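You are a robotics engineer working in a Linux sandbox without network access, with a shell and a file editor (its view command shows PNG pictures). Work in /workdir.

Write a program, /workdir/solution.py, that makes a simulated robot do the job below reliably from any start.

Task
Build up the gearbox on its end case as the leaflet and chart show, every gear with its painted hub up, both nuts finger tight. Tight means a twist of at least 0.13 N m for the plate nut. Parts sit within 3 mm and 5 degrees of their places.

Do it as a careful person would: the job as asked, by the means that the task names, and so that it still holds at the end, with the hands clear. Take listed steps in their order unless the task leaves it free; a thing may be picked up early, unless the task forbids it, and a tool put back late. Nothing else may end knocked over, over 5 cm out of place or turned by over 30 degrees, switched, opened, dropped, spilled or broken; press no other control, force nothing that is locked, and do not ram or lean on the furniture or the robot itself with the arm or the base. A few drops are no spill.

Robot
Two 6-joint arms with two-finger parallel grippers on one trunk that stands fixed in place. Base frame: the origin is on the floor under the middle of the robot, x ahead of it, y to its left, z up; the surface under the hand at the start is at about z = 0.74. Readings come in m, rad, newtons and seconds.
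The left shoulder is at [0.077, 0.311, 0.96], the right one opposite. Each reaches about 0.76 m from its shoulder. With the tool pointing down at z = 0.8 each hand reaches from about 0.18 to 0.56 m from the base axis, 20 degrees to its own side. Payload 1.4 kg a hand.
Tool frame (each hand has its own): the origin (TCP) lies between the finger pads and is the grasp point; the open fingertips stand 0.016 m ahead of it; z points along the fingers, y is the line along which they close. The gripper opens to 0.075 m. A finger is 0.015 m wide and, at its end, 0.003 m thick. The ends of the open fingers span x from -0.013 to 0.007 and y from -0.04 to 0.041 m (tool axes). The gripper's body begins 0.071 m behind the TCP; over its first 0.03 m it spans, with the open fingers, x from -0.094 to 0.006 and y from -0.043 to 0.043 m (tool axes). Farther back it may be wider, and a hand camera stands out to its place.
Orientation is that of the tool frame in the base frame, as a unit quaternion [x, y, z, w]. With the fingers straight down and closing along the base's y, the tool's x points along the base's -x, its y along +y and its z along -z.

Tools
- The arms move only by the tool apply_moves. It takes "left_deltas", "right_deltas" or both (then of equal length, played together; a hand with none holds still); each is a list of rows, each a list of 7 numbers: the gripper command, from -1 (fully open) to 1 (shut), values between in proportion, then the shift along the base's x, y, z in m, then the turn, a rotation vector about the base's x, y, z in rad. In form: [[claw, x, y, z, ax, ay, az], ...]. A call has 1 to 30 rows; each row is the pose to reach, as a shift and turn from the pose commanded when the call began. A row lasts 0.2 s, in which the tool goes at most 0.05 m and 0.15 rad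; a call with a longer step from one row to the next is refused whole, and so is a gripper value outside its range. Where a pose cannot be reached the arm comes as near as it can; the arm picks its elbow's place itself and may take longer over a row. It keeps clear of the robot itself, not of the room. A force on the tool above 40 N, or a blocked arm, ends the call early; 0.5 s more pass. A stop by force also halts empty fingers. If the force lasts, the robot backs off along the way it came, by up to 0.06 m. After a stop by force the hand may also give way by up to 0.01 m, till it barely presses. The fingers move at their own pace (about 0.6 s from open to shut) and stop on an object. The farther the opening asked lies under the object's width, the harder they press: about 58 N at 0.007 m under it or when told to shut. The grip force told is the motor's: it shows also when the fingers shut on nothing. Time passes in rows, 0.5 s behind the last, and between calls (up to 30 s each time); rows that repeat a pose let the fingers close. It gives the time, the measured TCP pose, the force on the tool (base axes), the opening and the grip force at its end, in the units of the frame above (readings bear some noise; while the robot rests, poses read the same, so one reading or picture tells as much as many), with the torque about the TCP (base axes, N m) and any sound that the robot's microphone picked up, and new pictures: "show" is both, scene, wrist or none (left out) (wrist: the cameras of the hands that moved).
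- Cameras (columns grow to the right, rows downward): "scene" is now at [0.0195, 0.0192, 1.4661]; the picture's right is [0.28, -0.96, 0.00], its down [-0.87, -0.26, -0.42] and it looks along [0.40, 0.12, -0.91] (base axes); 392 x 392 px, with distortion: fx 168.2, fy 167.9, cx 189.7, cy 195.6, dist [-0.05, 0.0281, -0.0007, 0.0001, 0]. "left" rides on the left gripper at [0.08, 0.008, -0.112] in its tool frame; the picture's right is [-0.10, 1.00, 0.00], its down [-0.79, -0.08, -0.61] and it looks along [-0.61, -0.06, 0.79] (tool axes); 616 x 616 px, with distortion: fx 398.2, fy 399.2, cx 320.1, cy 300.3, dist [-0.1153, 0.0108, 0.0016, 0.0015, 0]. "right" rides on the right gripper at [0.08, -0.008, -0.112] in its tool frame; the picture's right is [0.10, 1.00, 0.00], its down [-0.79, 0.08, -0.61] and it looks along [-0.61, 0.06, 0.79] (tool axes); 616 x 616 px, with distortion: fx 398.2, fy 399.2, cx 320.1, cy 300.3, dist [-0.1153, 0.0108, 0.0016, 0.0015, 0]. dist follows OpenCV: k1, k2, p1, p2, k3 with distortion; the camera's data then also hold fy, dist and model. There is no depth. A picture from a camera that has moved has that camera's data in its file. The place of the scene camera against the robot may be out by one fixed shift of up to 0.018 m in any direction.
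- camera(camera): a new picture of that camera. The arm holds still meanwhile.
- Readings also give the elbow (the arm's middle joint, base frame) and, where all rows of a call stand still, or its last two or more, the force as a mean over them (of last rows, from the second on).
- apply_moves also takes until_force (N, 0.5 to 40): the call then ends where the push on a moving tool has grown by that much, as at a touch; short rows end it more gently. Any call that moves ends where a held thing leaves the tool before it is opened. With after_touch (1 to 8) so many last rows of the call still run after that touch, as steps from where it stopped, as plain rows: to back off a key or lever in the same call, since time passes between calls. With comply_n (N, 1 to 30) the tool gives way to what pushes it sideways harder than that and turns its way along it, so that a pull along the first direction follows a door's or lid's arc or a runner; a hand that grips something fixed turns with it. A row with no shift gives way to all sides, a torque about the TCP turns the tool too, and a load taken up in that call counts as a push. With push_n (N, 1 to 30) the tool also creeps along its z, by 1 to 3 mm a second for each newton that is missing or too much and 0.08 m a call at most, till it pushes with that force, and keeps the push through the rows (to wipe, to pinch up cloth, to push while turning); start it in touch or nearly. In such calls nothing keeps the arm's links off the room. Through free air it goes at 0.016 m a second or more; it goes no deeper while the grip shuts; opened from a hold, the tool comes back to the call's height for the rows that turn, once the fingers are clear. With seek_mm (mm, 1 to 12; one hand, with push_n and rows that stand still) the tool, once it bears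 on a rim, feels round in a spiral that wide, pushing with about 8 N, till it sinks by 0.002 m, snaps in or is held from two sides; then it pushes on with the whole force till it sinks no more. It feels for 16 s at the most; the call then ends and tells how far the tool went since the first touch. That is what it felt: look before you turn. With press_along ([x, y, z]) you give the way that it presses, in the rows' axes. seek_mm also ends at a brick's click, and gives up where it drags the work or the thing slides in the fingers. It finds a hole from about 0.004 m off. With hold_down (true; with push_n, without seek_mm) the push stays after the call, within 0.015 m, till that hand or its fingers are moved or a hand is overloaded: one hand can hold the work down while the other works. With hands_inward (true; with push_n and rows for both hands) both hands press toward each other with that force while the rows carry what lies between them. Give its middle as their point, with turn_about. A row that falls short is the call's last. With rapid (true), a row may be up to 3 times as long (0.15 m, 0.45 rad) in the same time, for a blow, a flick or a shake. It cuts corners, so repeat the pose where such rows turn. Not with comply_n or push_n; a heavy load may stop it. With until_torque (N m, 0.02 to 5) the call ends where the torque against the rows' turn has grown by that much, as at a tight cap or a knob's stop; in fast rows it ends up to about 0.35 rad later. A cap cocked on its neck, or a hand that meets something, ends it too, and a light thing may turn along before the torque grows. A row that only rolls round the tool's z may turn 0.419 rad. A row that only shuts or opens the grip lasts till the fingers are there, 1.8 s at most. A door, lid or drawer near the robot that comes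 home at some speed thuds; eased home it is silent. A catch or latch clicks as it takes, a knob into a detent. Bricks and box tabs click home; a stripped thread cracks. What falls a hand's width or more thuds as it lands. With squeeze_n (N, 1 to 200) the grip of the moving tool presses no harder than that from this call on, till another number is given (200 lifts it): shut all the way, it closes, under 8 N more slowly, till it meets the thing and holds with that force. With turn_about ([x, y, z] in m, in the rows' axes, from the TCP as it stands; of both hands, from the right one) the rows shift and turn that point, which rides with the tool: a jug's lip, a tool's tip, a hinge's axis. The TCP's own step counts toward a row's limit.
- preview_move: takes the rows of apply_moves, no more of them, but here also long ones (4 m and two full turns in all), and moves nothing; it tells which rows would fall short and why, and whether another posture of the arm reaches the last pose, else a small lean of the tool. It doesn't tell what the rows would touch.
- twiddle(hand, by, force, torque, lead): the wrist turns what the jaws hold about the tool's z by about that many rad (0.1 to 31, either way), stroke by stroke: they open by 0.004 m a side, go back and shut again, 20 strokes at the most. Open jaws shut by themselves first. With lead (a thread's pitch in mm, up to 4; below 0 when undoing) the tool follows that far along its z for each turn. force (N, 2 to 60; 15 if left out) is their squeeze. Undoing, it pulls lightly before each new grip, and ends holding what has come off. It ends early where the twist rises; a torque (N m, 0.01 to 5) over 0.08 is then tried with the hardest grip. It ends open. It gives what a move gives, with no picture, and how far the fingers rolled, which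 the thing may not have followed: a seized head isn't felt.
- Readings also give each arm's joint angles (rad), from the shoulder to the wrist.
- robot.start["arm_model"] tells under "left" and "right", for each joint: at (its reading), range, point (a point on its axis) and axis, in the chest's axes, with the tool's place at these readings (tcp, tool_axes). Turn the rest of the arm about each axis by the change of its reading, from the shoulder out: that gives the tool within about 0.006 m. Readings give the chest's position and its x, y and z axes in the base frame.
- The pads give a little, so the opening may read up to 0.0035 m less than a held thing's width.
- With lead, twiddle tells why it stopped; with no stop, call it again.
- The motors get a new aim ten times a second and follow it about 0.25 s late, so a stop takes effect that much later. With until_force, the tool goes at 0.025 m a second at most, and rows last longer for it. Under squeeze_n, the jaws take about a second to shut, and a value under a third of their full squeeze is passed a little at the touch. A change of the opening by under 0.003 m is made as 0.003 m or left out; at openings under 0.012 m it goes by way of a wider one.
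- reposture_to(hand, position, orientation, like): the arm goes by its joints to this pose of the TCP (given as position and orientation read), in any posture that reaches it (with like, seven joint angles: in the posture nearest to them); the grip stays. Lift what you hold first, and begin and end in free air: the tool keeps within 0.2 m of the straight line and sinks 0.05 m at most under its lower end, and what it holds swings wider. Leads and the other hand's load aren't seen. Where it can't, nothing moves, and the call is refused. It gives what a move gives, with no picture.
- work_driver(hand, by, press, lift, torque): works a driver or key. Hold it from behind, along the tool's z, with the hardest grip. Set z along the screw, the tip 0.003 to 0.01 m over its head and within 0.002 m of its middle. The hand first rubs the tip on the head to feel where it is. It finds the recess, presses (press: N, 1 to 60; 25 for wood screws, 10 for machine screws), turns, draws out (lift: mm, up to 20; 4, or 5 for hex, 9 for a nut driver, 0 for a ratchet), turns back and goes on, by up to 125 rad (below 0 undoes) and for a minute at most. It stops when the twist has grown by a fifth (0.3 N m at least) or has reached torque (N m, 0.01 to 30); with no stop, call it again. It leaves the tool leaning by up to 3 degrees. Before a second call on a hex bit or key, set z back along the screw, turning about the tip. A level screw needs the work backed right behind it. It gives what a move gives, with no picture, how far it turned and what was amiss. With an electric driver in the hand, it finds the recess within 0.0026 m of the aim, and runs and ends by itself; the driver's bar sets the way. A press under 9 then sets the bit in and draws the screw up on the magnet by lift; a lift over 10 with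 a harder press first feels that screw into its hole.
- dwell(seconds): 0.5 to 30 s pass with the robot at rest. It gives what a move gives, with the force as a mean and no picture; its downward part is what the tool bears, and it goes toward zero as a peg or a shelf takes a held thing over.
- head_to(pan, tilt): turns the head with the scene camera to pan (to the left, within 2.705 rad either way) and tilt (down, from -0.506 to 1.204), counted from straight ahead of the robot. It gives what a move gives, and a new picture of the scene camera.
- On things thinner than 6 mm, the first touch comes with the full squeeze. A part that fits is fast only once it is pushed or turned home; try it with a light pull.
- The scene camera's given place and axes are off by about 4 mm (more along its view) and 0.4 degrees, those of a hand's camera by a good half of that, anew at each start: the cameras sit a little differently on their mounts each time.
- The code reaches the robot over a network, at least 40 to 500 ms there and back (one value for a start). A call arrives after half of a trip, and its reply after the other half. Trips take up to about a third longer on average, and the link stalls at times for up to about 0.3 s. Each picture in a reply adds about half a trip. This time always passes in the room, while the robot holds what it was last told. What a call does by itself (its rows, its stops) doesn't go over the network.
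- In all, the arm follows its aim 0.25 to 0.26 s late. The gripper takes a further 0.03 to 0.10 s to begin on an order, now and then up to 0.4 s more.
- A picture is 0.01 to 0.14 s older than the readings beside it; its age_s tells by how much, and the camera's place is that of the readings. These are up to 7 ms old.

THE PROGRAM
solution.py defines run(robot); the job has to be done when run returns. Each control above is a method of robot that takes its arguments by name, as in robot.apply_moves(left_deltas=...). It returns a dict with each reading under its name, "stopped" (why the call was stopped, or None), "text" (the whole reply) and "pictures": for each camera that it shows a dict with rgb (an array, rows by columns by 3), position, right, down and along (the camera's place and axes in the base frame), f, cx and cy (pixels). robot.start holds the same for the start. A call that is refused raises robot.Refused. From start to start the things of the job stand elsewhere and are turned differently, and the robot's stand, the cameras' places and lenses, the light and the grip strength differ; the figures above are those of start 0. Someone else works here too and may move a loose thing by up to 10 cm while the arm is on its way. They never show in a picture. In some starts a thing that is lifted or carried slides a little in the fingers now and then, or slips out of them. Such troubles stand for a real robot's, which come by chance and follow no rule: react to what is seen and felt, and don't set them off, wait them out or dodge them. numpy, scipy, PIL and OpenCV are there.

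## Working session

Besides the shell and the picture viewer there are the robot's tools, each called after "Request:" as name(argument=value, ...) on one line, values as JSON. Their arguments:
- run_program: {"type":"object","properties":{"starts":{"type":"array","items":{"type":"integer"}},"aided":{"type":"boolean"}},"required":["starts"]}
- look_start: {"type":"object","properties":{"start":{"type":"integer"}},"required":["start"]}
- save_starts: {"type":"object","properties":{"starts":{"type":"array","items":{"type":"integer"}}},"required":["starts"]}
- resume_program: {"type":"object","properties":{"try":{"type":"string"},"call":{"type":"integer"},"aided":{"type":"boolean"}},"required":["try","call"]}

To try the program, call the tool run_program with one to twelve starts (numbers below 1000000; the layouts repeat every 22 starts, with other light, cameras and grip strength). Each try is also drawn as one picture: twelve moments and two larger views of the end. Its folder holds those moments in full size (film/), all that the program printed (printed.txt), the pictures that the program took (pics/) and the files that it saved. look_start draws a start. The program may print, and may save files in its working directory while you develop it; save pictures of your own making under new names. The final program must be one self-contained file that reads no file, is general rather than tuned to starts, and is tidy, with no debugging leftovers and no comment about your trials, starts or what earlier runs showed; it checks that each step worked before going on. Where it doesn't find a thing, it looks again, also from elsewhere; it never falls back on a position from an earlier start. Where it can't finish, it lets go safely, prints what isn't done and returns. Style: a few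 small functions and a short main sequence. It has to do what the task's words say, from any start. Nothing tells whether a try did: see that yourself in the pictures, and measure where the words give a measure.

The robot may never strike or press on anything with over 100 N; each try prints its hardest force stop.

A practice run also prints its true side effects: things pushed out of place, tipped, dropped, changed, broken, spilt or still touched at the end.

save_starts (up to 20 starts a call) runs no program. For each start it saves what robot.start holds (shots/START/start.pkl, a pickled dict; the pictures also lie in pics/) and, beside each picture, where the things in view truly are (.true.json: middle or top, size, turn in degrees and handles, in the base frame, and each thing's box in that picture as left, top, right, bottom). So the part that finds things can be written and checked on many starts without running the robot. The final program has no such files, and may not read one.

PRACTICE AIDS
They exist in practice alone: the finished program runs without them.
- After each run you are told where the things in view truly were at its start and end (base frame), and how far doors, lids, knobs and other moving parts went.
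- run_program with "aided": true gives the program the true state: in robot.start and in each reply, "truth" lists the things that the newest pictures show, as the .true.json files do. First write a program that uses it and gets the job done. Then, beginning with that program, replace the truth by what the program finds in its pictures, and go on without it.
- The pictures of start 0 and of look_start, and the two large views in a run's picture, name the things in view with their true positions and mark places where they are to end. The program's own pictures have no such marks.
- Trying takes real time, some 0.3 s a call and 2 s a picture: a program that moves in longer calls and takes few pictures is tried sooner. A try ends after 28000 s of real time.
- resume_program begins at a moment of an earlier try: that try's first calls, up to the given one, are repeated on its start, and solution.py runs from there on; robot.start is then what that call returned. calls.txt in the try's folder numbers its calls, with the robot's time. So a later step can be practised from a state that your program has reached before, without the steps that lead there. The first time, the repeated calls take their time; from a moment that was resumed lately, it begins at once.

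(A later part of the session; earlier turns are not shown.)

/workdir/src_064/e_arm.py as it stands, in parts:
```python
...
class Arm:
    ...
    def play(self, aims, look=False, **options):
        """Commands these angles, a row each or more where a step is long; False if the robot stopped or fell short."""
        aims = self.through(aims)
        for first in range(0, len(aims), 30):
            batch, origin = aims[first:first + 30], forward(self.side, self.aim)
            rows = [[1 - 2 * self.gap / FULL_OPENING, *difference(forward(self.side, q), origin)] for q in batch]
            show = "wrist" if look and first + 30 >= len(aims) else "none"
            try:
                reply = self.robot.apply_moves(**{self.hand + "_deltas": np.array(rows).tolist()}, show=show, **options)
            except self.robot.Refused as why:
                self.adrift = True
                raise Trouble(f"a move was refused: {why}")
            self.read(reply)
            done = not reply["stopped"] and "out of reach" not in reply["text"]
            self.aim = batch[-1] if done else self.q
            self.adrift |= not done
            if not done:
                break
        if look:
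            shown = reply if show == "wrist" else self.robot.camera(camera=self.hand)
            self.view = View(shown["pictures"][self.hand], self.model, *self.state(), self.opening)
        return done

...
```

Request:
run_program(starts=[106,107,110,111,112,113,114,115,116,117,118,119])

```text
start 106: the program ran to its end; ended at 1611 s after 651 calls; force stops 0; side effects: none; picture: runs/064_start106/film.png
truly, at the start (base frame, m): eighteen tooth gear middle [0.59, 0.433, 0.75], turned -26.0 degrees; forty tooth gear middle [0.605, 0.581, 0.75], turned -48.0 degrees; twenty-three tooth gear middle [0.477, 0.558, 0.75], turned 110.0 degrees; spacer sleeve middle [0.348, -0.048, 0.745], turned 44.0 degrees; synchro hub middle [0.404, -0.197, 0.745], turned 14.0 degrees; twenty-three tooth gear middle [0.391, 0.339, 0.75], turned -150.0 degrees; thirty-five tooth gear middle [0.391, 0.439, 0.75], turned -153.0 degrees; spacer sleeve middle [0.687, 0.058, 0.745], turned 80.0 degrees; spacer sleeve middle [0.543, -0.166, 0.745], turned -167.0 degrees; twenty-seven tooth gear middle [0.375, 0.582, 0.75], turned 81.0 degrees; thirty-one tooth gear middle [0.493, 0.47, 0.75], turned 86.0 degrees; spacer sleeve middle [0.358, -0.128, 0.745], turned -76.0 degrees; synchro hub middle [0.311, 0.085, 0.745], turned 55.0 degrees; thirty-one tooth gear middle [0.687, 0.204, 0.75], turned 74.0 degrees; twenty-seven tooth gear middle [0.5, 0.384, 0.75], turned 164.0 degrees; sealed bearing middle [0.654, -0.057, 0.746], turned -9.0 degrees
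truly, at the end (base frame, m): eighteen tooth gear middle [0.5, 0.189, 0.78], turned -56.0 degrees; forty tooth gear middle [0.5, 0.131, 0.78], turned -76.0 degrees; twenty-three tooth gear middle [0.464, 0.21, 0.78], turned 81.0 degrees; synchro hub middle [0.5, 0.131, 0.855], turned 3.0 degrees; twenty-three tooth gear middle [0.5, 0.189, 0.81], turned -163.0 degrees; thirty-five tooth gear middle [0.5, 0.131, 0.81], turned -172.0 degrees; twenty-seven tooth gear middle [0.5, 0.189, 0.84], turned 4.0 degrees; thirty-one tooth gear middle [0.5, 0.131, 0.84], turned 59.0 degrees; synchro hub middle [0.5, 0.131, 0.795], turned 23.0 degrees; thirty-one tooth gear middle [0.5, 0.189, 0.87], turned 76.0 degrees; twenty-seven tooth gear middle [0.5, 0.131, 0.87], turned 132.0 degrees; sealed bearing middle [0.5, 0.131, 0.886], turned 32.0 degrees; sealed bearing middle [0.5, 0.189, 0.886], turned 110.0 degrees; bearing plate middle [0.499, 0.16, 0.888], turned 90.0 degrees; plate nut middle [0.5, 0.068, 0.899], turned 50.0 degrees; plate nut middle [0.5, 0.252, 0.899], turned 10.0 degrees
Trying again: the sleeve is not where it seemed to be
Trying again: the left arm has no free way
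Trying again: the left arm has no free way
  ! 491 ["left hand out of reach, approached as far as the arm can: row 1 (row 1: the arm can't ta
built 20 t 1611.3

start 107: the program ran to its end; ended at 3444 s after 1288 calls; force stops 0; side effects: none; picture: runs/064_start107/film.png
truly, at the start (base frame, m): eighteen tooth gear middle [0.524, 0.38, 0.75], turned -89.0 degrees; twenty-three tooth gear middle [0.396, 0.602, 0.75], turned -66.0 degrees; spacer sleeve middle [0.523, -0.068, 0.745], turned 99.0 degrees; synchro hub middle [0.584, -0.175, 0.745], turned 110.0 degrees; twenty-three tooth gear middle [0.304, 0.401, 0.75], turned -11.0 degrees; thirty-five tooth gear middle [0.291, 0.492, 0.75], turned 34.0 degrees; spacer sleeve middle [0.585, -0.336, 0.745], turned -15.0 degrees; spacer sleeve middle [0.25, -0.267, 0.745], turned 133.0 degrees; twenty-seven tooth gear middle [0.303, 0.597, 0.75], turned 81.0 degrees; thirty-one tooth gear middle [0.425, 0.495, 0.75], turned 103.0 degrees; spacer sleeve middle [0.516, -0.014, 0.745], turned -86.0 degrees; synchro hub middle [0.566, 0.092, 0.745], turned 4.0 degrees; thirty-one tooth gear middle [0.552, 0.307, 0.75], turned -8.0 degrees; twenty-seven tooth gear middle [0.439, 0.399, 0.75], turned -176.0 degrees; sealed bearing middle [0.33, -0.128, 0.746], turned -148.0 degrees; sealed bearing middle [0.35, -0.244, 0.746], turned -26.0 degrees
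truly, at the end (base frame, m): forty tooth gear middle [0.4, 0.181, 0.78], turned 16.0 degrees; twenty-three tooth gear middle [0.365, 0.259, 0.78], turned -105.0 degrees; synchro hub middle [0.4, 0.181, 0.875], turned 102.0 degrees; twenty-three tooth gear middle [0.4, 0.239, 0.81], turned -50.0 degrees; thirty-five tooth gear middle [0.4, 0.181, 0.81], turned -8.0 degrees; spacer sleeve middle [0.4, 0.239, 0.855], turned 144.0 degrees; twenty-seven tooth gear middle [0.4, 0.239, 0.84], turned -1.0 degrees; thirty-one tooth gear middle [0.4, 0.181, 0.84], turned 101.0 degrees; thirty-one tooth gear middle [0.4, 0.18, 0.86], turned 8.0 degrees; twenty-seven tooth gear middle [0.4, 0.181, 0.89], turned 152.0 degrees; sealed bearing middle [0.33, -0.128, 0.746], turned -148.0 degrees; sealed bearing middle [0.35, -0.244, 0.746], turned -26.0 degrees; bearing plate middle [0.326, 0.03, 0.745], turned 177.0 degrees; plate nut middle [0.397, -0.185, 0.747], turned 4.0 degrees; plate nut middle [0.592, -0.24, 0.747], turned 171.0 degrees
  ! 183 stopped in row 9 (left hand): the held thing left the tool; the commanded pose is now the 
Trying again: the blue gear slipped out
Trying again: the brass hub cannot be brought to its place in this hold
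STUCK the blue gear cannot be brought to its place
built 14 t 3444.0

start 110: the program ran to its end; ended at 1528 s after 619 calls; force stops 0; side effects: none; picture: runs/064_start110/film.png
truly, at the start (base frame, m): eighteen tooth gear middle [0.594, 0.49, 0.75], turned -88.0 degrees; forty tooth gear middle [0.47, 0.716, 0.75], turned -24.0 degrees; twenty-three tooth gear middle [0.406, 0.601, 0.75], turned -47.0 degrees; spacer sleeve middle [0.394, -0.055, 0.745], turned -145.0 degrees; synchro hub middle [0.575, -0.233, 0.745], turned -58.0 degrees; twenty-three tooth gear middle [0.26, 0.323, 0.75], turned 103.0 degrees; thirty-five tooth gear middle [0.306, 0.508, 0.75], turned 41.0 degrees; spacer sleeve middle [0.267, -0.258, 0.745], turned 68.0 degrees; spacer sleeve middle [0.394, -0.133, 0.745], turned 134.0 degrees; twenty-seven tooth gear middle [0.291, 0.631, 0.75], turned 57.0 degrees; thirty-one tooth gear middle [0.414, 0.49, 0.75], turned 100.0 degrees; spacer sleeve middle [0.258, 0.039, 0.745], turned 49.0 degrees; synchro hub middle [0.26, -0.166, 0.745], turned -34.0 degrees; thirty-one tooth gear middle [0.566, 0.388, 0.75], turned 22.0 degrees; twenty-seven tooth gear middle [0.436, 0.395, 0.75], turned 158.0 degrees; sealed bearing middle [0.361, -0.214, 0.746], turned -64.0 degrees
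truly, at the end (base frame, m): eighteen tooth gear middle [0.4, 0.239, 0.78], turned -105.0 degrees; forty tooth gear middle [0.4, 0.181, 0.78], turned -61.0 degrees; twenty-three tooth gear middle [0.365, 0.259, 0.78], turned -89.0 degrees; synchro hub middle [0.4, 0.181, 0.855], turned -11.0 degrees; twenty-three tooth gear middle [0.4, 0.239, 0.81], turned 168.0 degrees; thirty-five tooth gear middle [0.4, 0.181, 0.81], turned 4.0 degrees; twenty-seven tooth gear middle [0.4, 0.181, 0.87], turned -16.0 degrees; thirty-one tooth gear middle [0.4, 0.181, 0.84], turned 75.0 degrees; synchro hub middle [0.4, 0.18, 0.795], turned -9.0 degrees; thirty-one tooth gear middle [0.4, 0.239, 0.87], turned 4.0 degrees; twenty-seven tooth gear middle [0.4, 0.239, 0.84], turned 119.0 degrees; sealed bearing middle [0.4, 0.181, 0.886], turned -38.0 degrees; sealed bearing middle [0.4, 0.239, 0.886], turned -42.0 degrees; bearing plate middle [0.4, 0.21, 0.888], turned 90.0 degrees; plate nut middle [0.4, 0.302, 0.899], turned -49.0 degrees; plate nut middle [0.4, 0.118, 0.899], turned 52.0 degrees
Trying again: the green gear is not where it seemed to be
built 20 t 1527.6

start 111: the program ran to its end; ended at 1880 s after 788 calls; force stops 0; side effects: none; picture: runs/064_start111/film.png
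truly, at the start (base frame, m): forty tooth gear middle [0.624, 0.552, 0.75], turned -16.0 degrees; twenty-three tooth gear middle [0.475, 0.555, 0.75], turned 100.0 degrees; spacer sleeve middle [0.714, -0.192, 0.745], turned 141.0 degrees; synchro hub middle [0.494, -0.241, 0.745], turned 75.0 degrees; twenty-three tooth gear middle [0.369, 0.268, 0.75], turned 17.0 degrees; thirty-five tooth gear middle [0.373, 0.4, 0.75], turned 39.0 degrees; spacer sleeve middle [0.376, -0.207, 0.745], turned -38.0 degrees; spacer sleeve middle [0.569, -0.254, 0.745], turned -171.0 degrees; twenty-seven tooth gear middle [0.387, 0.526, 0.75], turned -144.0 degrees; thirty-one tooth gear middle [0.479, 0.413, 0.75], turned 104.0 degrees; spacer sleeve middle [0.594, -0.148, 0.745], turned 4.0 degrees; synchro hub middle [0.424, -0.426, 0.745], turned 41.0 degrees; thirty-one tooth gear middle [0.592, 0.335, 0.75], turned 85.0 degrees; twenty-seven tooth gear middle [0.5, 0.327, 0.75], turned 175.0 degrees; sealed bearing middle [0.358, -0.088, 0.746], turned 63.0 degrees; sealed bearing middle [0.565, -0.431, 0.746], turned -31.0 degrees
truly, at the end (base frame, m): eighteen tooth gear middle [0.5, 0.139, 0.78], turned -57.0 degrees; forty tooth gear middle [0.5, 0.081, 0.78], turned -37.0 degrees; twenty-three tooth gear middle [0.465, 0.159, 0.78], turned 57.0 degrees; synchro hub middle [0.5, 0.081, 0.795], turned 125.0 degrees; twenty-three tooth gear middle [0.5, 0.139, 0.81], turned 26.0 degrees; thirty-five tooth gear middle [0.5, 0.081, 0.81], turned 33.0 degrees; spacer sleeve middle [0.5, 0.138, 0.795], turned 13.0 degrees; twenty-seven tooth gear middle [0.5, 0.081, 0.87], turned 161.0 degrees; thirty-one tooth gear middle [0.5, 0.081, 0.84], turned 47.0 degrees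; synchro hub middle [0.5, 0.081, 0.855], turned 108.0 degrees; thirty-one tooth gear middle [0.5, 0.139, 0.87], turned 69.0 degrees; twenty-seven tooth gear middle [0.5, 0.139, 0.84], turned 137.0 degrees; sealed bearing middle [0.5, 0.081, 0.886], turned 91.0 degrees; sealed bearing middle [0.5, 0.139, 0.886], turned 41.0 degrees; bearing plate middle [0.5, 0.109, 0.888], turned 90.0 degrees; plate nut middle [0.5, 0.202, 0.899], turned -1.0 degrees
Trying again: the brass hub cannot be brought to its place in this hold
Trying again: the sleeve cannot be brought to its place in this hold
  ! 712 stopped in row 2 (left hand): the held thing left the tool; the commanded pose is now the 
  ! 734 stopped in row 2 (left hand): the held thing left the tool; the commanded pose is now the 
  ! 744 stopped in row 2 (left hand): the held thing left the tool; the commanded pose is now the 
  ! 754 stopped in row 1 (left hand): the held thing left the tool; the commanded pose is now the 
built 20 t 1880.2

start 112: the program ran to its end; ended at 1439 s after 603 calls; force stops 0; side effects: none; picture: runs/064_start112/film.png
truly, at the start (base frame, m): eighteen tooth gear middle [0.667, 0.381, 0.75], turned -109.0 degrees; forty tooth gear middle [0.604, 0.468, 0.75], turned -90.0 degrees; twenty-three tooth gear middle [0.479, 0.456, 0.75], turned 66.0 degrees; spacer sleeve middle [0.643, 0.04, 0.745], turned 168.0 degrees; synchro hub middle [0.543, -0.334, 0.745], turned 161.0 degrees; twenty-three tooth gear middle [0.365, 0.173, 0.75], turned -6.0 degrees; thirty-five tooth gear middle [0.394, 0.353, 0.75], turned 41.0 degrees; spacer sleeve middle [0.351, -0.268, 0.745], turned -160.0 degrees; spacer sleeve middle [0.472, -0.351, 0.745], turned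 68.0 degrees; twenty-seven tooth gear middle [0.357, 0.456, 0.75], turned 75.0 degrees; thirty-one tooth gear middle [0.556, 0.362, 0.75], turned 88.0 degrees; spacer sleeve middle [0.341, -0.051, 0.745], turned 70.0 degrees; synchro hub middle [0.633, -0.268, 0.745], turned -98.0 degrees; thirty-one tooth gear middle [0.687, 0.209, 0.75], turned -39.0 degrees; twenty-seven tooth gear middle [0.578, 0.244, 0.75], turned 155.0 degrees; sealed bearing middle [0.409, -0.352, 0.746], turned 149.0 degrees
truly, at the end (base frame, m): eighteen tooth gear middle [0.5, 0.089, 0.78], turned -127.0 degrees; forty tooth gear middle [0.5, 0.031, 0.78], turned -101.0 degrees; twenty-three tooth gear middle [0.464, 0.109, 0.78], turned 28.0 degrees; synchro hub middle [0.5, 0.031, 0.795], turned -123.0 degrees; twenty-three tooth gear middle [0.5, 0.089, 0.81], turned 7.0 degrees; thirty-five tooth gear middle [0.5, 0.031, 0.81], turned 38.0 degrees; spacer sleeve middle [0.5, 0.089, 0.825], turned -138.0 degrees; twenty-seven tooth gear middle [0.5, 0.031, 0.87], turned 16.0 degrees; thirty-one tooth gear middle [0.5, 0.031, 0.84], turned 79.0 degrees; synchro hub middle [0.5, 0.031, 0.855], turned -56.0 degrees; thirty-one tooth gear middle [0.5, 0.089, 0.87], turned -56.0 degrees; twenty-seven tooth gear middle [0.5, 0.089, 0.84], turned 136.0 degrees; sealed bearing middle [0.5, 0.089, 0.886], turned -158.0 degrees; sealed bearing middle [0.5, 0.031, 0.886], turned 112.0 degrees; bearing plate middle [0.5, 0.06, 0.888], turned 90.0 degrees; plate nut middle [0.5, -0.032, 0.899], turned 46.0 degrees
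Trying again: the blue gear is not where it seemed to be
built 20 t 1438.9

start 113: the program ran to its end; ended at 1729 s after 675 calls; force stops 0; side effects: none; picture: runs/064_start113/film.png
truly, at the start (base frame, m): eighteen tooth gear middle [0.677, 0.279, 0.75], turned -100.0 degrees; forty tooth gear middle [0.609, 0.517, 0.75], turned 58.0 degrees; twenty-three tooth gear middle [0.499, 0.561, 0.75], turned -61.0 degrees; spacer sleeve middle [0.496, -0.074, 0.745], turned 110.0 degrees; synchro hub middle [0.531, -0.258, 0.745], turned -105.0 degrees; twenty-three tooth gear middle [0.434, 0.281, 0.75], turned -118.0 degrees; thirty-five tooth gear middle [0.401, 0.377, 0.75], turned 33.0 degrees; spacer sleeve middle [0.356, -0.102, 0.745], turned 82.0 degrees; spacer sleeve middle [0.358, 0.043, 0.745], turned 150.0 degrees; twenty-seven tooth gear middle [0.384, 0.479, 0.75], turned 57.0 degrees; thirty-one tooth gear middle [0.558, 0.402, 0.75], turned 116.0 degrees; spacer sleeve middle [0.355, -0.383, 0.745], turned 8.0 degrees; synchro hub middle [0.529, -0.37, 0.745], turned -134.0 degrees; thirty-one tooth gear middle [0.692, 0.157, 0.75], turned -165.0 degrees; twenty-seven tooth gear middle [0.569, 0.303, 0.75], turned 174.0 degrees; sealed bearing middle [0.381, -0.226, 0.746], turned -178.0 degrees
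truly, at the end (base frame, m): eighteen tooth gear middle [0.5, 0.139, 0.78], turned -111.0 degrees; forty tooth gear middle [0.5, 0.081, 0.78], turned 29.0 degrees; twenty-three tooth gear middle [0.5, 0.139, 0.81], turned -100.0 degrees; synchro hub middle [0.5, 0.081, 0.855], turned -70.0 degrees; twenty-three tooth gear middle [0.465, 0.159, 0.78], turned -121.0 degrees; thirty-five tooth gear middle [0.5, 0.081, 0.81], turned 23.0 degrees; spacer sleeve middle [0.5, 0.139, 0.795], turned 131.0 degrees; twenty-seven tooth gear middle [0.5, 0.081, 0.87], turned 1.0 degrees; thirty-one tooth gear middle [0.5, 0.08, 0.84], turned 100.0 degrees; synchro hub middle [0.5, 0.081, 0.795], turned -105.0 degrees; thirty-one tooth gear middle [0.5, 0.139, 0.87], turned -170.0 degrees; twenty-seven tooth gear middle [0.5, 0.139, 0.84], turned 146.0 degrees; sealed bearing middle [0.5, 0.081, 0.886], turned -145.0 degrees; sealed bearing middle [0.5, 0.139, 0.886], turned 128.0 degrees; bearing plate middle [0.501, 0.11, 0.888], turned 90.0 degrees; plate nut middle [0.5, 0.018, 0.899], turned 168.0 degrees
Trying again: the brass hub cannot be brought to its place in this hold
Trying again: the sleeve was not gripped well
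Trying again: the brass hub cannot be brought to its place in this hold
built 20 t 1728.8

start 114: the program ran to its end; ended at 1684 s after 652 calls; force stops 1, the hardest at 40 N; side effects: none; picture: runs/064_start114/film.png
truly, at the start (base frame, m): eighteen tooth gear middle [0.67, 0.36, 0.75], turned 179.0 degrees; forty tooth gear middle [0.593, 0.623, 0.75], turned 120.0 degrees; twenty-three tooth gear middle [0.403, 0.645, 0.75], turned -18.0 degrees; spacer sleeve middle [0.306, 0.113, 0.745], turned 47.0 degrees; twenty-three tooth gear middle [0.3, 0.371, 0.75], turned 53.0 degrees; thirty-five tooth gear middle [0.334, 0.507, 0.75], turned 138.0 degrees; spacer sleeve middle [0.517, -0.2, 0.745], turned -11.0 degrees; twenty-seven tooth gear middle [0.324, 0.642, 0.75], turned 81.0 degrees; thirty-one tooth gear middle [0.451, 0.489, 0.75], turned 84.0 degrees; spacer sleeve middle [0.378, -0.09, 0.745], turned -139.0 degrees; synchro hub middle [0.314, -0.201, 0.745], turned -173.0 degrees; thirty-one tooth gear middle [0.594, 0.247, 0.75], turned 168.0 degrees; twenty-seven tooth gear middle [0.501, 0.388, 0.75], turned -104.0 degrees; sealed bearing middle [0.342, -0.28, 0.746], turned -89.0 degrees; sealed bearing middle [0.443, -0.094, 0.746], turned -126.0 degrees; bearing plate middle [0.482, 0.023, 0.745], turned 0.0 degrees
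truly, at the end (base frame, m): eighteen tooth gear middle [0.45, 0.239, 0.78], turned 171.0 degrees; forty tooth gear middle [0.45, 0.18, 0.78], turned 101.0 degrees; twenty-three tooth gear middle [0.415, 0.259, 0.78], turned -64.0 degrees; twenty-three tooth gear middle [0.45, 0.239, 0.81], turned -13.0 degrees; thirty-five tooth gear middle [0.45, 0.18, 0.81], turned 99.0 degrees; twenty-seven tooth gear middle [0.45, 0.239, 0.84], turned -4.0 degrees; thirty-one tooth gear middle [0.45, 0.181, 0.84], turned 48.0 degrees; synchro hub middle [0.45, 0.181, 0.855], turned -162.0 degrees; thirty-one tooth gear middle [0.45, 0.239, 0.87], turned -173.0 degrees; twenty-seven tooth gear middle [0.45, 0.181, 0.87], turned -134.0 degrees; sealed bearing middle [0.45, 0.239, 0.886], turned -38.0 degrees; sealed bearing middle [0.45, 0.181, 0.886], turned -96.0 degrees; bearing plate middle [0.449, 0.21, 0.888], turned -90.0 degrees; plate nut middle [0.45, 0.302, 0.899], turned -162.0 degrees; plate nut middle [0.45, 0.118, 0.899], turned -128.0 degrees
  ! 125 stopped in row 1 (left hand): the force on the tool passed its limit at 40 N (the readings
built 20 t 1683.3

start 115: the program ran to its end; ended at 1683 s after 695 calls; force stops 0; side effects: none; picture: runs/064_start115/film.png
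truly, at the start (base frame, m): forty tooth gear middle [0.592, 0.655, 0.75], turned -43.0 degrees; twenty-three tooth gear middle [0.472, 0.578, 0.75], turned -64.0 degrees; spacer sleeve middle [0.371, 0.046, 0.745], turned -57.0 degrees; synchro hub middle [0.389, -0.131, 0.745], turned -152.0 degrees; twenty-three tooth gear middle [0.412, 0.355, 0.75], turned 179.0 degrees; thirty-five tooth gear middle [0.411, 0.46, 0.75], turned -72.0 degrees; spacer sleeve middle [0.414, -0.368, 0.745], turned 43.0 degrees; spacer sleeve middle [0.709, -0.2, 0.745], turned -138.0 degrees; twenty-seven tooth gear middle [0.381, 0.562, 0.75], turned -51.0 degrees; thirty-one tooth gear middle [0.6, 0.445, 0.75], turned 69.0 degrees; spacer sleeve middle [0.705, -0.311, 0.745], turned 179.0 degrees; synchro hub middle [0.358, -0.293, 0.745], turned -141.0 degrees; thirty-one tooth gear middle [0.673, 0.335, 0.75], turned -18.0 degrees; twenty-seven tooth gear middle [0.544, 0.362, 0.75], turned 179.0 degrees; sealed bearing middle [0.588, -0.151, 0.746], turned -78.0 degrees; sealed bearing middle [0.543, -0.233, 0.746], turned 174.0 degrees
truly, at the end (base frame, m): eighteen tooth gear middle [0.5, 0.189, 0.78], turned 5.0 degrees; forty tooth gear middle [0.5, 0.131, 0.78], turned -77.0 degrees; twenty-three tooth gear middle [0.465, 0.209, 0.78], turned -104.0 degrees; synchro hub middle [0.5, 0.131, 0.795], turned -168.0 degrees; twenty-three tooth gear middle [0.5, 0.189, 0.81], turned 153.0 degrees; thirty-five tooth gear middle [0.5, 0.13, 0.81], turned -97.0 degrees; twenty-seven tooth gear middle [0.5, 0.189, 0.84], turned -121.0 degrees; thirty-one tooth gear middle [0.5, 0.131, 0.84], turned 51.0 degrees; synchro hub middle [0.5, 0.131, 0.855], turned -87.0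 degrees; thirty-one tooth gear middle [0.5, 0.189, 0.87], turned -36.0 degrees; twenty-seven tooth gear middle [0.5, 0.131, 0.87], turned 150.0 degrees; sealed bearing middle [0.5, 0.189, 0.886], turned -32.0 degrees; sealed bearing middle [0.5, 0.131, 0.886], turned -123.0 degrees; bearing plate middle [0.5, 0.16, 0.888], turned -90.0 degrees; plate nut middle [0.5, 0.068, 0.899], turned -129.0 degrees; plate nut middle [0.5, 0.252, 0.899], turned 73.0 degrees
Trying again: the sleeve is not where it seemed to be
built 20 t 1682.9

start 116: the program ran to its end; ended at 1457 s after 594 calls; force stops 0; side effects: none; picture: runs/064_start116/film.png
truly, at the start (base frame, m): eighteen tooth gear middle [0.442, 0.552, 0.75], turned 156.0 degrees; forty tooth gear middle [0.282, 0.72, 0.75], turned -113.0 degrees; twenty-three tooth gear middle [0.356, 0.512, 0.75], turned 105.0 degrees; spacer sleeve middle [0.55, 0.099, 0.745], turned 18.0 degrees; synchro hub middle [0.567, -0.283, 0.745], turned -80.0 degrees; twenty-three tooth gear middle [0.272, 0.348, 0.75], turned 20.0 degrees; thirty-five tooth gear middle [0.255, 0.498, 0.75], turned -69.0 degrees; spacer sleeve middle [0.303, -0.096, 0.745], turned 84.0 degrees; spacer sleeve middle [0.259, -0.168, 0.745], turned 173.0 degrees; twenty-seven tooth gear middle [0.321, 0.613, 0.75], turned 100.0 degrees; thirty-one tooth gear middle [0.53, 0.396, 0.75], turned 64.0 degrees; spacer sleeve middle [0.612, -0.127, 0.745], turned -158.0 degrees; synchro hub middle [0.492, -0.094, 0.745], turned 109.0 degrees; thirty-one tooth gear middle [0.56, 0.174, 0.75], turned 21.0 degrees; twenty-seven tooth gear middle [0.421, 0.43, 0.75], turned 133.0 degrees; sealed bearing middle [0.481, -0.174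, 0.746], turned -3.0 degrees
truly, at the end (base frame, m): eighteen tooth gear middle [0.4, 0.239, 0.78], turned 113.0 degrees; forty tooth gear middle [0.4, 0.181, 0.78], turned -169.0 degrees; twenty-three tooth gear middle [0.364, 0.26, 0.78], turned 55.0 degrees; synchro hub middle [0.4, 0.181, 0.855], turned -28.0 degrees; twenty-three tooth gear middle [0.4, 0.239, 0.81], turned -55.0 degrees; thirty-five tooth gear middle [0.4, 0.181, 0.81], turned -143.0 degrees; twenty-seven tooth gear middle [0.4, 0.239, 0.84], turned 25.0 degrees; thirty-one tooth gear middle [0.4, 0.239, 0.87], turned 172.0 degrees; synchro hub middle [0.4, 0.181, 0.795], turned 81.0 degrees; thirty-one tooth gear middle [0.4, 0.181, 0.84], turned 39.0 degrees; twenty-seven tooth gear middle [0.4, 0.181, 0.87], turned 96.0 degrees; sealed bearing middle [0.4, 0.239, 0.886], turned 10.0 degrees; sealed bearing middle [0.4, 0.181, 0.886], turned 37.0 degrees; bearing plate middle [0.4, 0.21, 0.888], turned -90.0 degrees; plate nut middle [0.4, 0.118, 0.899], turned 113.0 degrees; plate nut middle [0.4, 0.302, 0.899], turned 79.0 degrees
  ! 146 stopped in row 12 (left hand): the held thing left the tool; the commanded pose is now the
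Trying again: the blue gear slipped out
  ! 254 stopped in row 7 (left hand): the held thing left the tool; the commanded pose is now the 
Trying again: the blue gear slipped out
built 20 t 1456.8

start 117: the program ran to its end; ended at 1540 s after 626 calls; force stops 0; side effects: none; picture: runs/064_start117/film.png
truly, at the start (base frame, m): eighteen tooth gear middle [0.625, 0.402, 0.75], turned 149.0 degrees; forty tooth gear middle [0.633, 0.612, 0.75], turned 158.0 degrees; twenty-three tooth gear middle [0.512, 0.587, 0.75], turned -38.0 degrees; spacer sleeve middle [0.378, 0.188, 0.745], turned -80.0 degrees; twenty-three tooth gear middle [0.447, 0.35, 0.75], turned -11.0 degrees; thirty-five tooth gear middle [0.417, 0.458, 0.75], turned 11.0 degrees; spacer sleeve middle [0.373, 0.053, 0.745], turned 117.0 degrees; spacer sleeve middle [0.354, -0.218, 0.745], turned -139.0 degrees; twenty-seven tooth gear middle [0.366, 0.575, 0.75], turned 92.0 degrees; thirty-one tooth gear middle [0.544, 0.448, 0.75], turned 100.0 degrees; spacer sleeve middle [0.396, -0.125, 0.745], turned -115.0 degrees; synchro hub middle [0.711, 0.093, 0.745], turned 132.0 degrees; thirty-one tooth gear middle [0.653, 0.292, 0.75], turned 120.0 degrees; twenty-seven tooth gear middle [0.543, 0.341, 0.75], turned 164.0 degrees; sealed bearing middle [0.33, -0.144, 0.746], turned 98.0 degrees; sealed bearing middle [0.422, -0.027, 0.746], turned -133.0 degrees
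truly, at the end (base frame, m): eighteen tooth gear middle [0.5, 0.188, 0.78], turned 127.0 degrees; forty tooth gear middle [0.5, 0.131, 0.78], turned 116.0 degrees; twenty-three tooth gear middle [0.5, 0.189, 0.81], turned -77.0 degrees; synchro hub middle [0.5, 0.131, 0.795], turned -77.0 degrees; twenty-three tooth gear middle [0.465, 0.209, 0.78], turned -22.0 degrees; thirty-five tooth gear middle [0.5, 0.131, 0.81], turned -12.0 degrees; twenty-seven tooth gear middle [0.5, 0.189, 0.84], turned 13.0 degrees; thirty-one tooth gear middle [0.5, 0.131, 0.84], turned 78.0 degrees; synchro hub middle [0.5, 0.131, 0.855], turned 123.0 degrees; thirty-one tooth gear middle [0.5, 0.189, 0.87], turned 105.0 degrees; twenty-seven tooth gear middle [0.5, 0.131, 0.87], turned 138.0 degrees; sealed bearing middle [0.5, 0.189, 0.886], turned 127.0 degrees; sealed bearing middle [0.5, 0.131, 0.886], turned -110.0 degrees; bearing plate middle [0.5, 0.159, 0.888], turned -90.0 degrees; plate nut middle [0.5, 0.068, 0.899], turned 112.0 degrees; plate nut middle [0.5, 0.252, 0.899], turned 133.0 degrees
built 20 t 1539.9

start 118: the program ran to its end; ended at 1711 s after 666 calls; force stops 0; side effects: none; picture: runs/064_start118/film.png
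truly, at the start (base frame, m): eighteen tooth gear middle [0.582, 0.22, 0.75], turned 62.0 degrees; forty tooth gear middle [0.644, 0.413, 0.75], turned -104.0 degrees; spacer sleeve middle [0.449, -0.456, 0.745], turned -121.0 degrees; synchro hub middle [0.569, -0.42, 0.745], turned -167.0 degrees; twenty-three tooth gear middle [0.355, 0.176, 0.75], turned 33.0 degrees; thirty-five tooth gear middle [0.397, 0.303, 0.75], turned 107.0 degrees; spacer sleeve middle [0.405, -0.315, 0.745], turned -75.0 degrees; spacer sleeve middle [0.717, -0.224, 0.745], turned 3.0 degrees; twenty-seven tooth gear middle [0.421, 0.426, 0.75], turned 104.0 degrees; thirty-one tooth gear middle [0.583, 0.311, 0.75], turned -4.0 degrees; synchro hub middle [0.368, -0.011, 0.745], turned -100.0 degrees; thirty-one tooth gear middle [0.653, -0.072, 0.75], turned -87.0 degrees; twenty-seven tooth gear middle [0.507, 0.215, 0.75], turned 23.0 degrees; sealed bearing middle [0.344, -0.251, 0.746], turned 25.0 degrees; sealed bearing middle [0.669, -0.363, 0.746], turned -6.0 degrees; bearing plate middle [0.497, -0.207, 0.745], turned -25.0 degrees
truly, at the end (base frame, m): eighteen tooth gear middle [0.5, 0.039, 0.78], turned -11.0 degrees; forty tooth gear middle [0.5, -0.019, 0.78], turned -119.0 degrees; twenty-three tooth gear middle [0.465, 0.059, 0.78], turned -79.0 degrees; synchro hub middle [0.5, -0.019, 0.795], turned -78.0 degrees; twenty-three tooth gear middle [0.5, 0.039, 0.81], turned 40.0 degrees; thirty-five tooth gear middle [0.5, -0.02, 0.81], turned 106.0 degrees; twenty-seven tooth gear middle [0.5, -0.019, 0.87], turned 47.0 degrees; thirty-one tooth gear middle [0.5, -0.019, 0.84], turned -19.0 degrees; spacer sleeve middle [0.5, 0.039, 0.795], turned -48.0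 degrees; synchro hub middle [0.5, -0.019, 0.855], turned -96.0 degrees; thirty-one tooth gear middle [0.5, 0.039, 0.87], turned -71.0 degrees; twenty-seven tooth gear middle [0.5, 0.039, 0.84], turned 10.0 degrees; sealed bearing middle [0.5, -0.019, 0.886], turned 49.0 degrees; sealed bearing middle [0.5, 0.039, 0.886], turned 37.0 degrees; bearing plate middle [0.499, 0.01, 0.888], turned -90.0 degrees; plate nut middle [0.5, -0.082, 0.899], turned -131.0 degrees
  ! 292 stopped in row 6 (right hand): the held thing left the tool; the commanded pose is now the
Trying again: the plate slipped out
  ! 301 stopped in row 6 (right hand): the held thing left the tool; the commanded pose is now the
Trying again: the plate slipped out
Trying again: the plate cannot be brought to its place in this hold
built 20 t 1711.0

start 119: the program ran to its end; ended at 1738 s after 664 calls; force stops 1, the hardest at 40 N; side effects: none; picture: runs/064_start119/film.png
truly, at the start (base frame, m): eighteen tooth gear middle [0.688, 0.424, 0.75], turned -87.0 degrees; forty tooth gear middle [0.62, 0.515, 0.75], turned 107.0 degrees; twenty-three tooth gear middle [0.488, 0.517, 0.75], turned 113.0 degrees; spacer sleeve middle [0.502, -0.068, 0.745], turned -82.0 degrees; synchro hub middle [0.651, -0.283, 0.745], turned 39.0 degrees; twenty-three tooth gear middle [0.378, 0.297, 0.75], turned 25.0 degrees; thirty-five tooth gear middle [0.415, 0.394, 0.75], turned 166.0 degrees; spacer sleeve middle [0.569, -0.231, 0.745], turned -140.0 degrees; spacer sleeve middle [0.347, -0.185, 0.745], turned -106.0 degrees; twenty-seven tooth gear middle [0.412, 0.55, 0.75], turned 89.0 degrees; thirty-one tooth gear middle [0.635, 0.342, 0.75], turned 73.0 degrees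; spacer sleeve middle [0.4, -0.423, 0.745], turned 67.0 degrees; synchro hub middle [0.463, -0.307, 0.745], turned 111.0 degrees; thirty-one tooth gear middle [0.647, 0.18, 0.75], turned -163.0 degrees; twenty-seven tooth gear middle [0.54, 0.341, 0.75], turned 172.0 degrees; sealed bearing middle [0.367, 0.082, 0.746], turned 42.0 degrees
truly, at the end (base frame, m): eighteen tooth gear middle [0.5, 0.139, 0.78], turned -114.0 degrees; forty tooth gear middle [0.5, 0.081, 0.78], turned 88.0 degrees; twenty-three tooth gear middle [0.464, 0.159, 0.78], turned 74.0 degrees; synchro hub middle [0.5, 0.081, 0.795], turned 56.0 degrees; twenty-three tooth gear middle [0.5, 0.138, 0.81], turned 13.0 degrees; thirty-five tooth gear middle [0.5, 0.081, 0.81], turned 152.0 degrees; twenty-seven tooth gear middle [0.5, 0.081, 0.87], turned 26.0 degrees; thirty-one tooth gear middle [0.5, 0.081, 0.84], turned 64.0 degrees; synchro hub middle [0.5, 0.081, 0.855], turned 153.0 degrees; thirty-one tooth gear middle [0.5, 0.139, 0.87], turned -157.0 degrees; twenty-seven tooth gear middle [0.5, 0.139, 0.84], turned 139.0 degrees; sealed bearing middle [0.5, 0.081, 0.886], turned 50.0 degrees; sealed bearing middle [0.5, 0.139, 0.886], turned 88.0 degrees; bearing plate middle [0.5, 0.109, 0.888], turned -90.0 degrees; plate nut middle [0.5, 0.018, 0.899], turned 55.0 degrees; plate nut middle [0.5, 0.202, 0.899], turned -54.0 degrees
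Trying again: the brass hub cannot be brought to its place in this hold
  ! 573 stopped in row 3 (right hand): the force on the tool passed its limit at 40 N (the reading
  ! 647 stopped in row 2 (right hand): the held thing left the tool; the commanded pose is now the
built 20 t 1738.4
```

```bash
cd /workdir && F='s/  */ /g; s/apply_moves//; s/_deltas//'; grep -B14 -A62 "^183 " runs/064_start107/log.txt | grep -v "room\|loc " | sed "$F" | cut -c1-110 | awk '!/wrist.} None/'; for x in "114 125" "119 573" "106 491"; do set -- $x; echo == $x; grep -B7 -A5 "^$2 " runs/064_start$1/log.txt | grep -v "room\|loc " | sed "$F" | cut -c1-150; done
```

```text
# see 0.97 blue gear [ 0.2 0.1 -0.5 -0. 0. -0. ]
177 471.9  {'left': 5, 'show': 'none'} None []
178 474.2  {'left': 9, 'show': 'none'} None []
# poise [ 1.5 1.8 14.3] [ 1.7 -2.1 1.7 -1.5 -5. -0.9]
179 476.6  {'left': 9, 'show': 'none'} None []
# poise [ 1.8 0.9 14. ] [ 1.7 -2. 3.1 -0.8 -4.7 0.9]
180 478.4  {'left': 6, 'show': 'none'} None []
# landed [ 2. 0.8 1. 1.7 -3.5 -2.5]
181 479.7  {'left': 3, 'show': 'none', 'squeeze_n': 100} None []
# down [ 2.4 0.1 1. -2.5 -5.6 -2. ] width 28.8 [-3.2, 0.7, 3.3]
182 483.9  {'left': 18, 'show': 'none'} None []
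183 486.1  {'left': 9, 'show': 'wrist'} stopped in row 9 (left hand): the held thing left the tool; the comman
# Trying again: the blue gear slipped out
184 487.2  {'left': 2, 'show': 'none'} None []
185 487.9 reposture_to {'hand': 'left', 'position': [0.40370186673598524, 0.18300671368781476, 0.9672836684899
186 491.3  {'left': 14, 'show': 'none'} None []
187 492.3  {'right': 2, 'show': 'none'} None []
188 493.0 reposture_to {'hand': 'right', 'position': [0.26110535038804494, -0.33670429059737444, 1.00269093749
190 500.6  {'right': 15, 'show': 'none'} None []
191 501.5  {'left': 2, 'show': 'none'} None []
192 502.3 reposture_to {'hand': 'left', 'position': [0.23643505518988467, 0.5135960829985999, 1.00593187476024
# found upset blue gear 0.07 [505.8 345.3 740. ]
# found blue gear 0.07 [501.7 344.7 740. ]
# found upset blue gear 0.02 [530.7 325.5 740. ]
# found blue gear 0.00 [501.7 140.6 740. ]
197 521.0  {'left': 16, 'show': 'none'} None []
198 522.0  {'right': 2, 'show': 'none'} None []
199 522.7 reposture_to {'hand': 'right', 'position': [0.25466173944061865, -0.3317897598266391, 1.002272277946
207 548.6  {'left': 2, 'show': 'none'} None []
208 549.4 reposture_to {'hand': 'left', 'position': [0.24668508088577895, 0.5159848111260448, 1.00332931192155
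== 114 125
122 361.8  {'left': 16, 'show': 'wrist'} None []
# see 1.00 yellow gear [ 0.6 -0.3 -0.3 -0. 0. -0. ]
123 363.6  {'left': 4, 'show': 'none'} None []
124 365.8  {'left': 7, 'show': 'none'} None []
# landed [ -1.9 -2.4 0.5 -13.9 18. -12.6]
125 366.8  {'left': 3, 'show': 'none', 'squeeze_n': 100} stopped in row 1 (left hand): the force on the tool passed its limit at 40 N (the readings ar
126 368.4  {'left': 3, 'show': 'none'} None []
127 370.3  {'left': 6, 'show': 'none'} None []
128 371.9  {'left': 3, 'show': 'none'} None []
# down [ 0.6 -2.2 2.9 -9.9 -2.2 -1.5] width 29.1 [2.4, 1.4, 0.3]
129 374.1  {'left': 7, 'show': 'none'} None []
== 119 573
567 1496.9  {'right': 18, 'show': 'none', 'until_torque': 0.2} None []
568 1498.5  {'right': 3, 'show': 'none'} None []
569 1502.8  {'right': 18, 'show': 'none'} None []
570 1504.8  {'right': 3, 'show': 'none', 'squeeze_n': 30} None []
# stroke 158.0 width 16.1 [-1.9 2.2 0.3 -0.6 3.2 7.1]
571 1509.1  {'right': 18, 'show': 'none', 'until_torque': 0.2} None []
572 1510.7  {'right': 3, 'show': 'none'} None []
573 1511.8  {'right': 18, 'show': 'none'} stopped in row 3 (right hand): the force on the tool passed its limit at 40 N (the readings are from after t
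574 1513.6  {'right': 3, 'show': 'none', 'squeeze_n': 30} None []
# stroke 157.5 width 21.1 [ -7.5 5.1 -7.6 -29.7 -8. -2092.2]
575 1514.9  {'right': 3, 'show': 'none'} None []
576 1515.9 reposture_to {'hand': 'right', 'position': [0.4993383181365478, 0.028534276707710308, 0.923605092259794], 'like': [0.7376092440999212, 1.02
577 1520.3  {'right': 18, 'show': 'none'} None []
== 106 491
488 1228.7  {'left': 3, 'show': 'none', 'squeeze_n': 30} None []
# stroke 153.0 width 16.3 [ 1.1 0.7 0.3 -4.9 2.2 3.9]
489 1230.0  {'left': 3, 'show': 'none'} None []
# step 16.3 0.4 2.4
490 1231.0  {'left': 2, 'show': 'none'} None []
# step 17.0 0.45 2.6
# tight width 17.0 [0.08, 0.05, 0.45] [ -0.2 -0.4 -12.4]
491 1232.5  {'left': 3, 'show': 'none'} None ["left hand out of reach, approached as far as the arm can: row 1 (row 1: the arm can't take that pose fr
492 1234.2  {'left': 5, 'show': 'none'} None []
# > nut right False cost 0.1 [ 20. -12.6] [ 372. -369.5]
493 1236.0  {'left': 2, 'show': 'none'} None []
494 1236.8 reposture_to {'hand': 'left', 'position': [0.5005507080051413, 0.25202829228318874, 0.9617583352425721], 'like': [0.15896442197248895, 0.53
```

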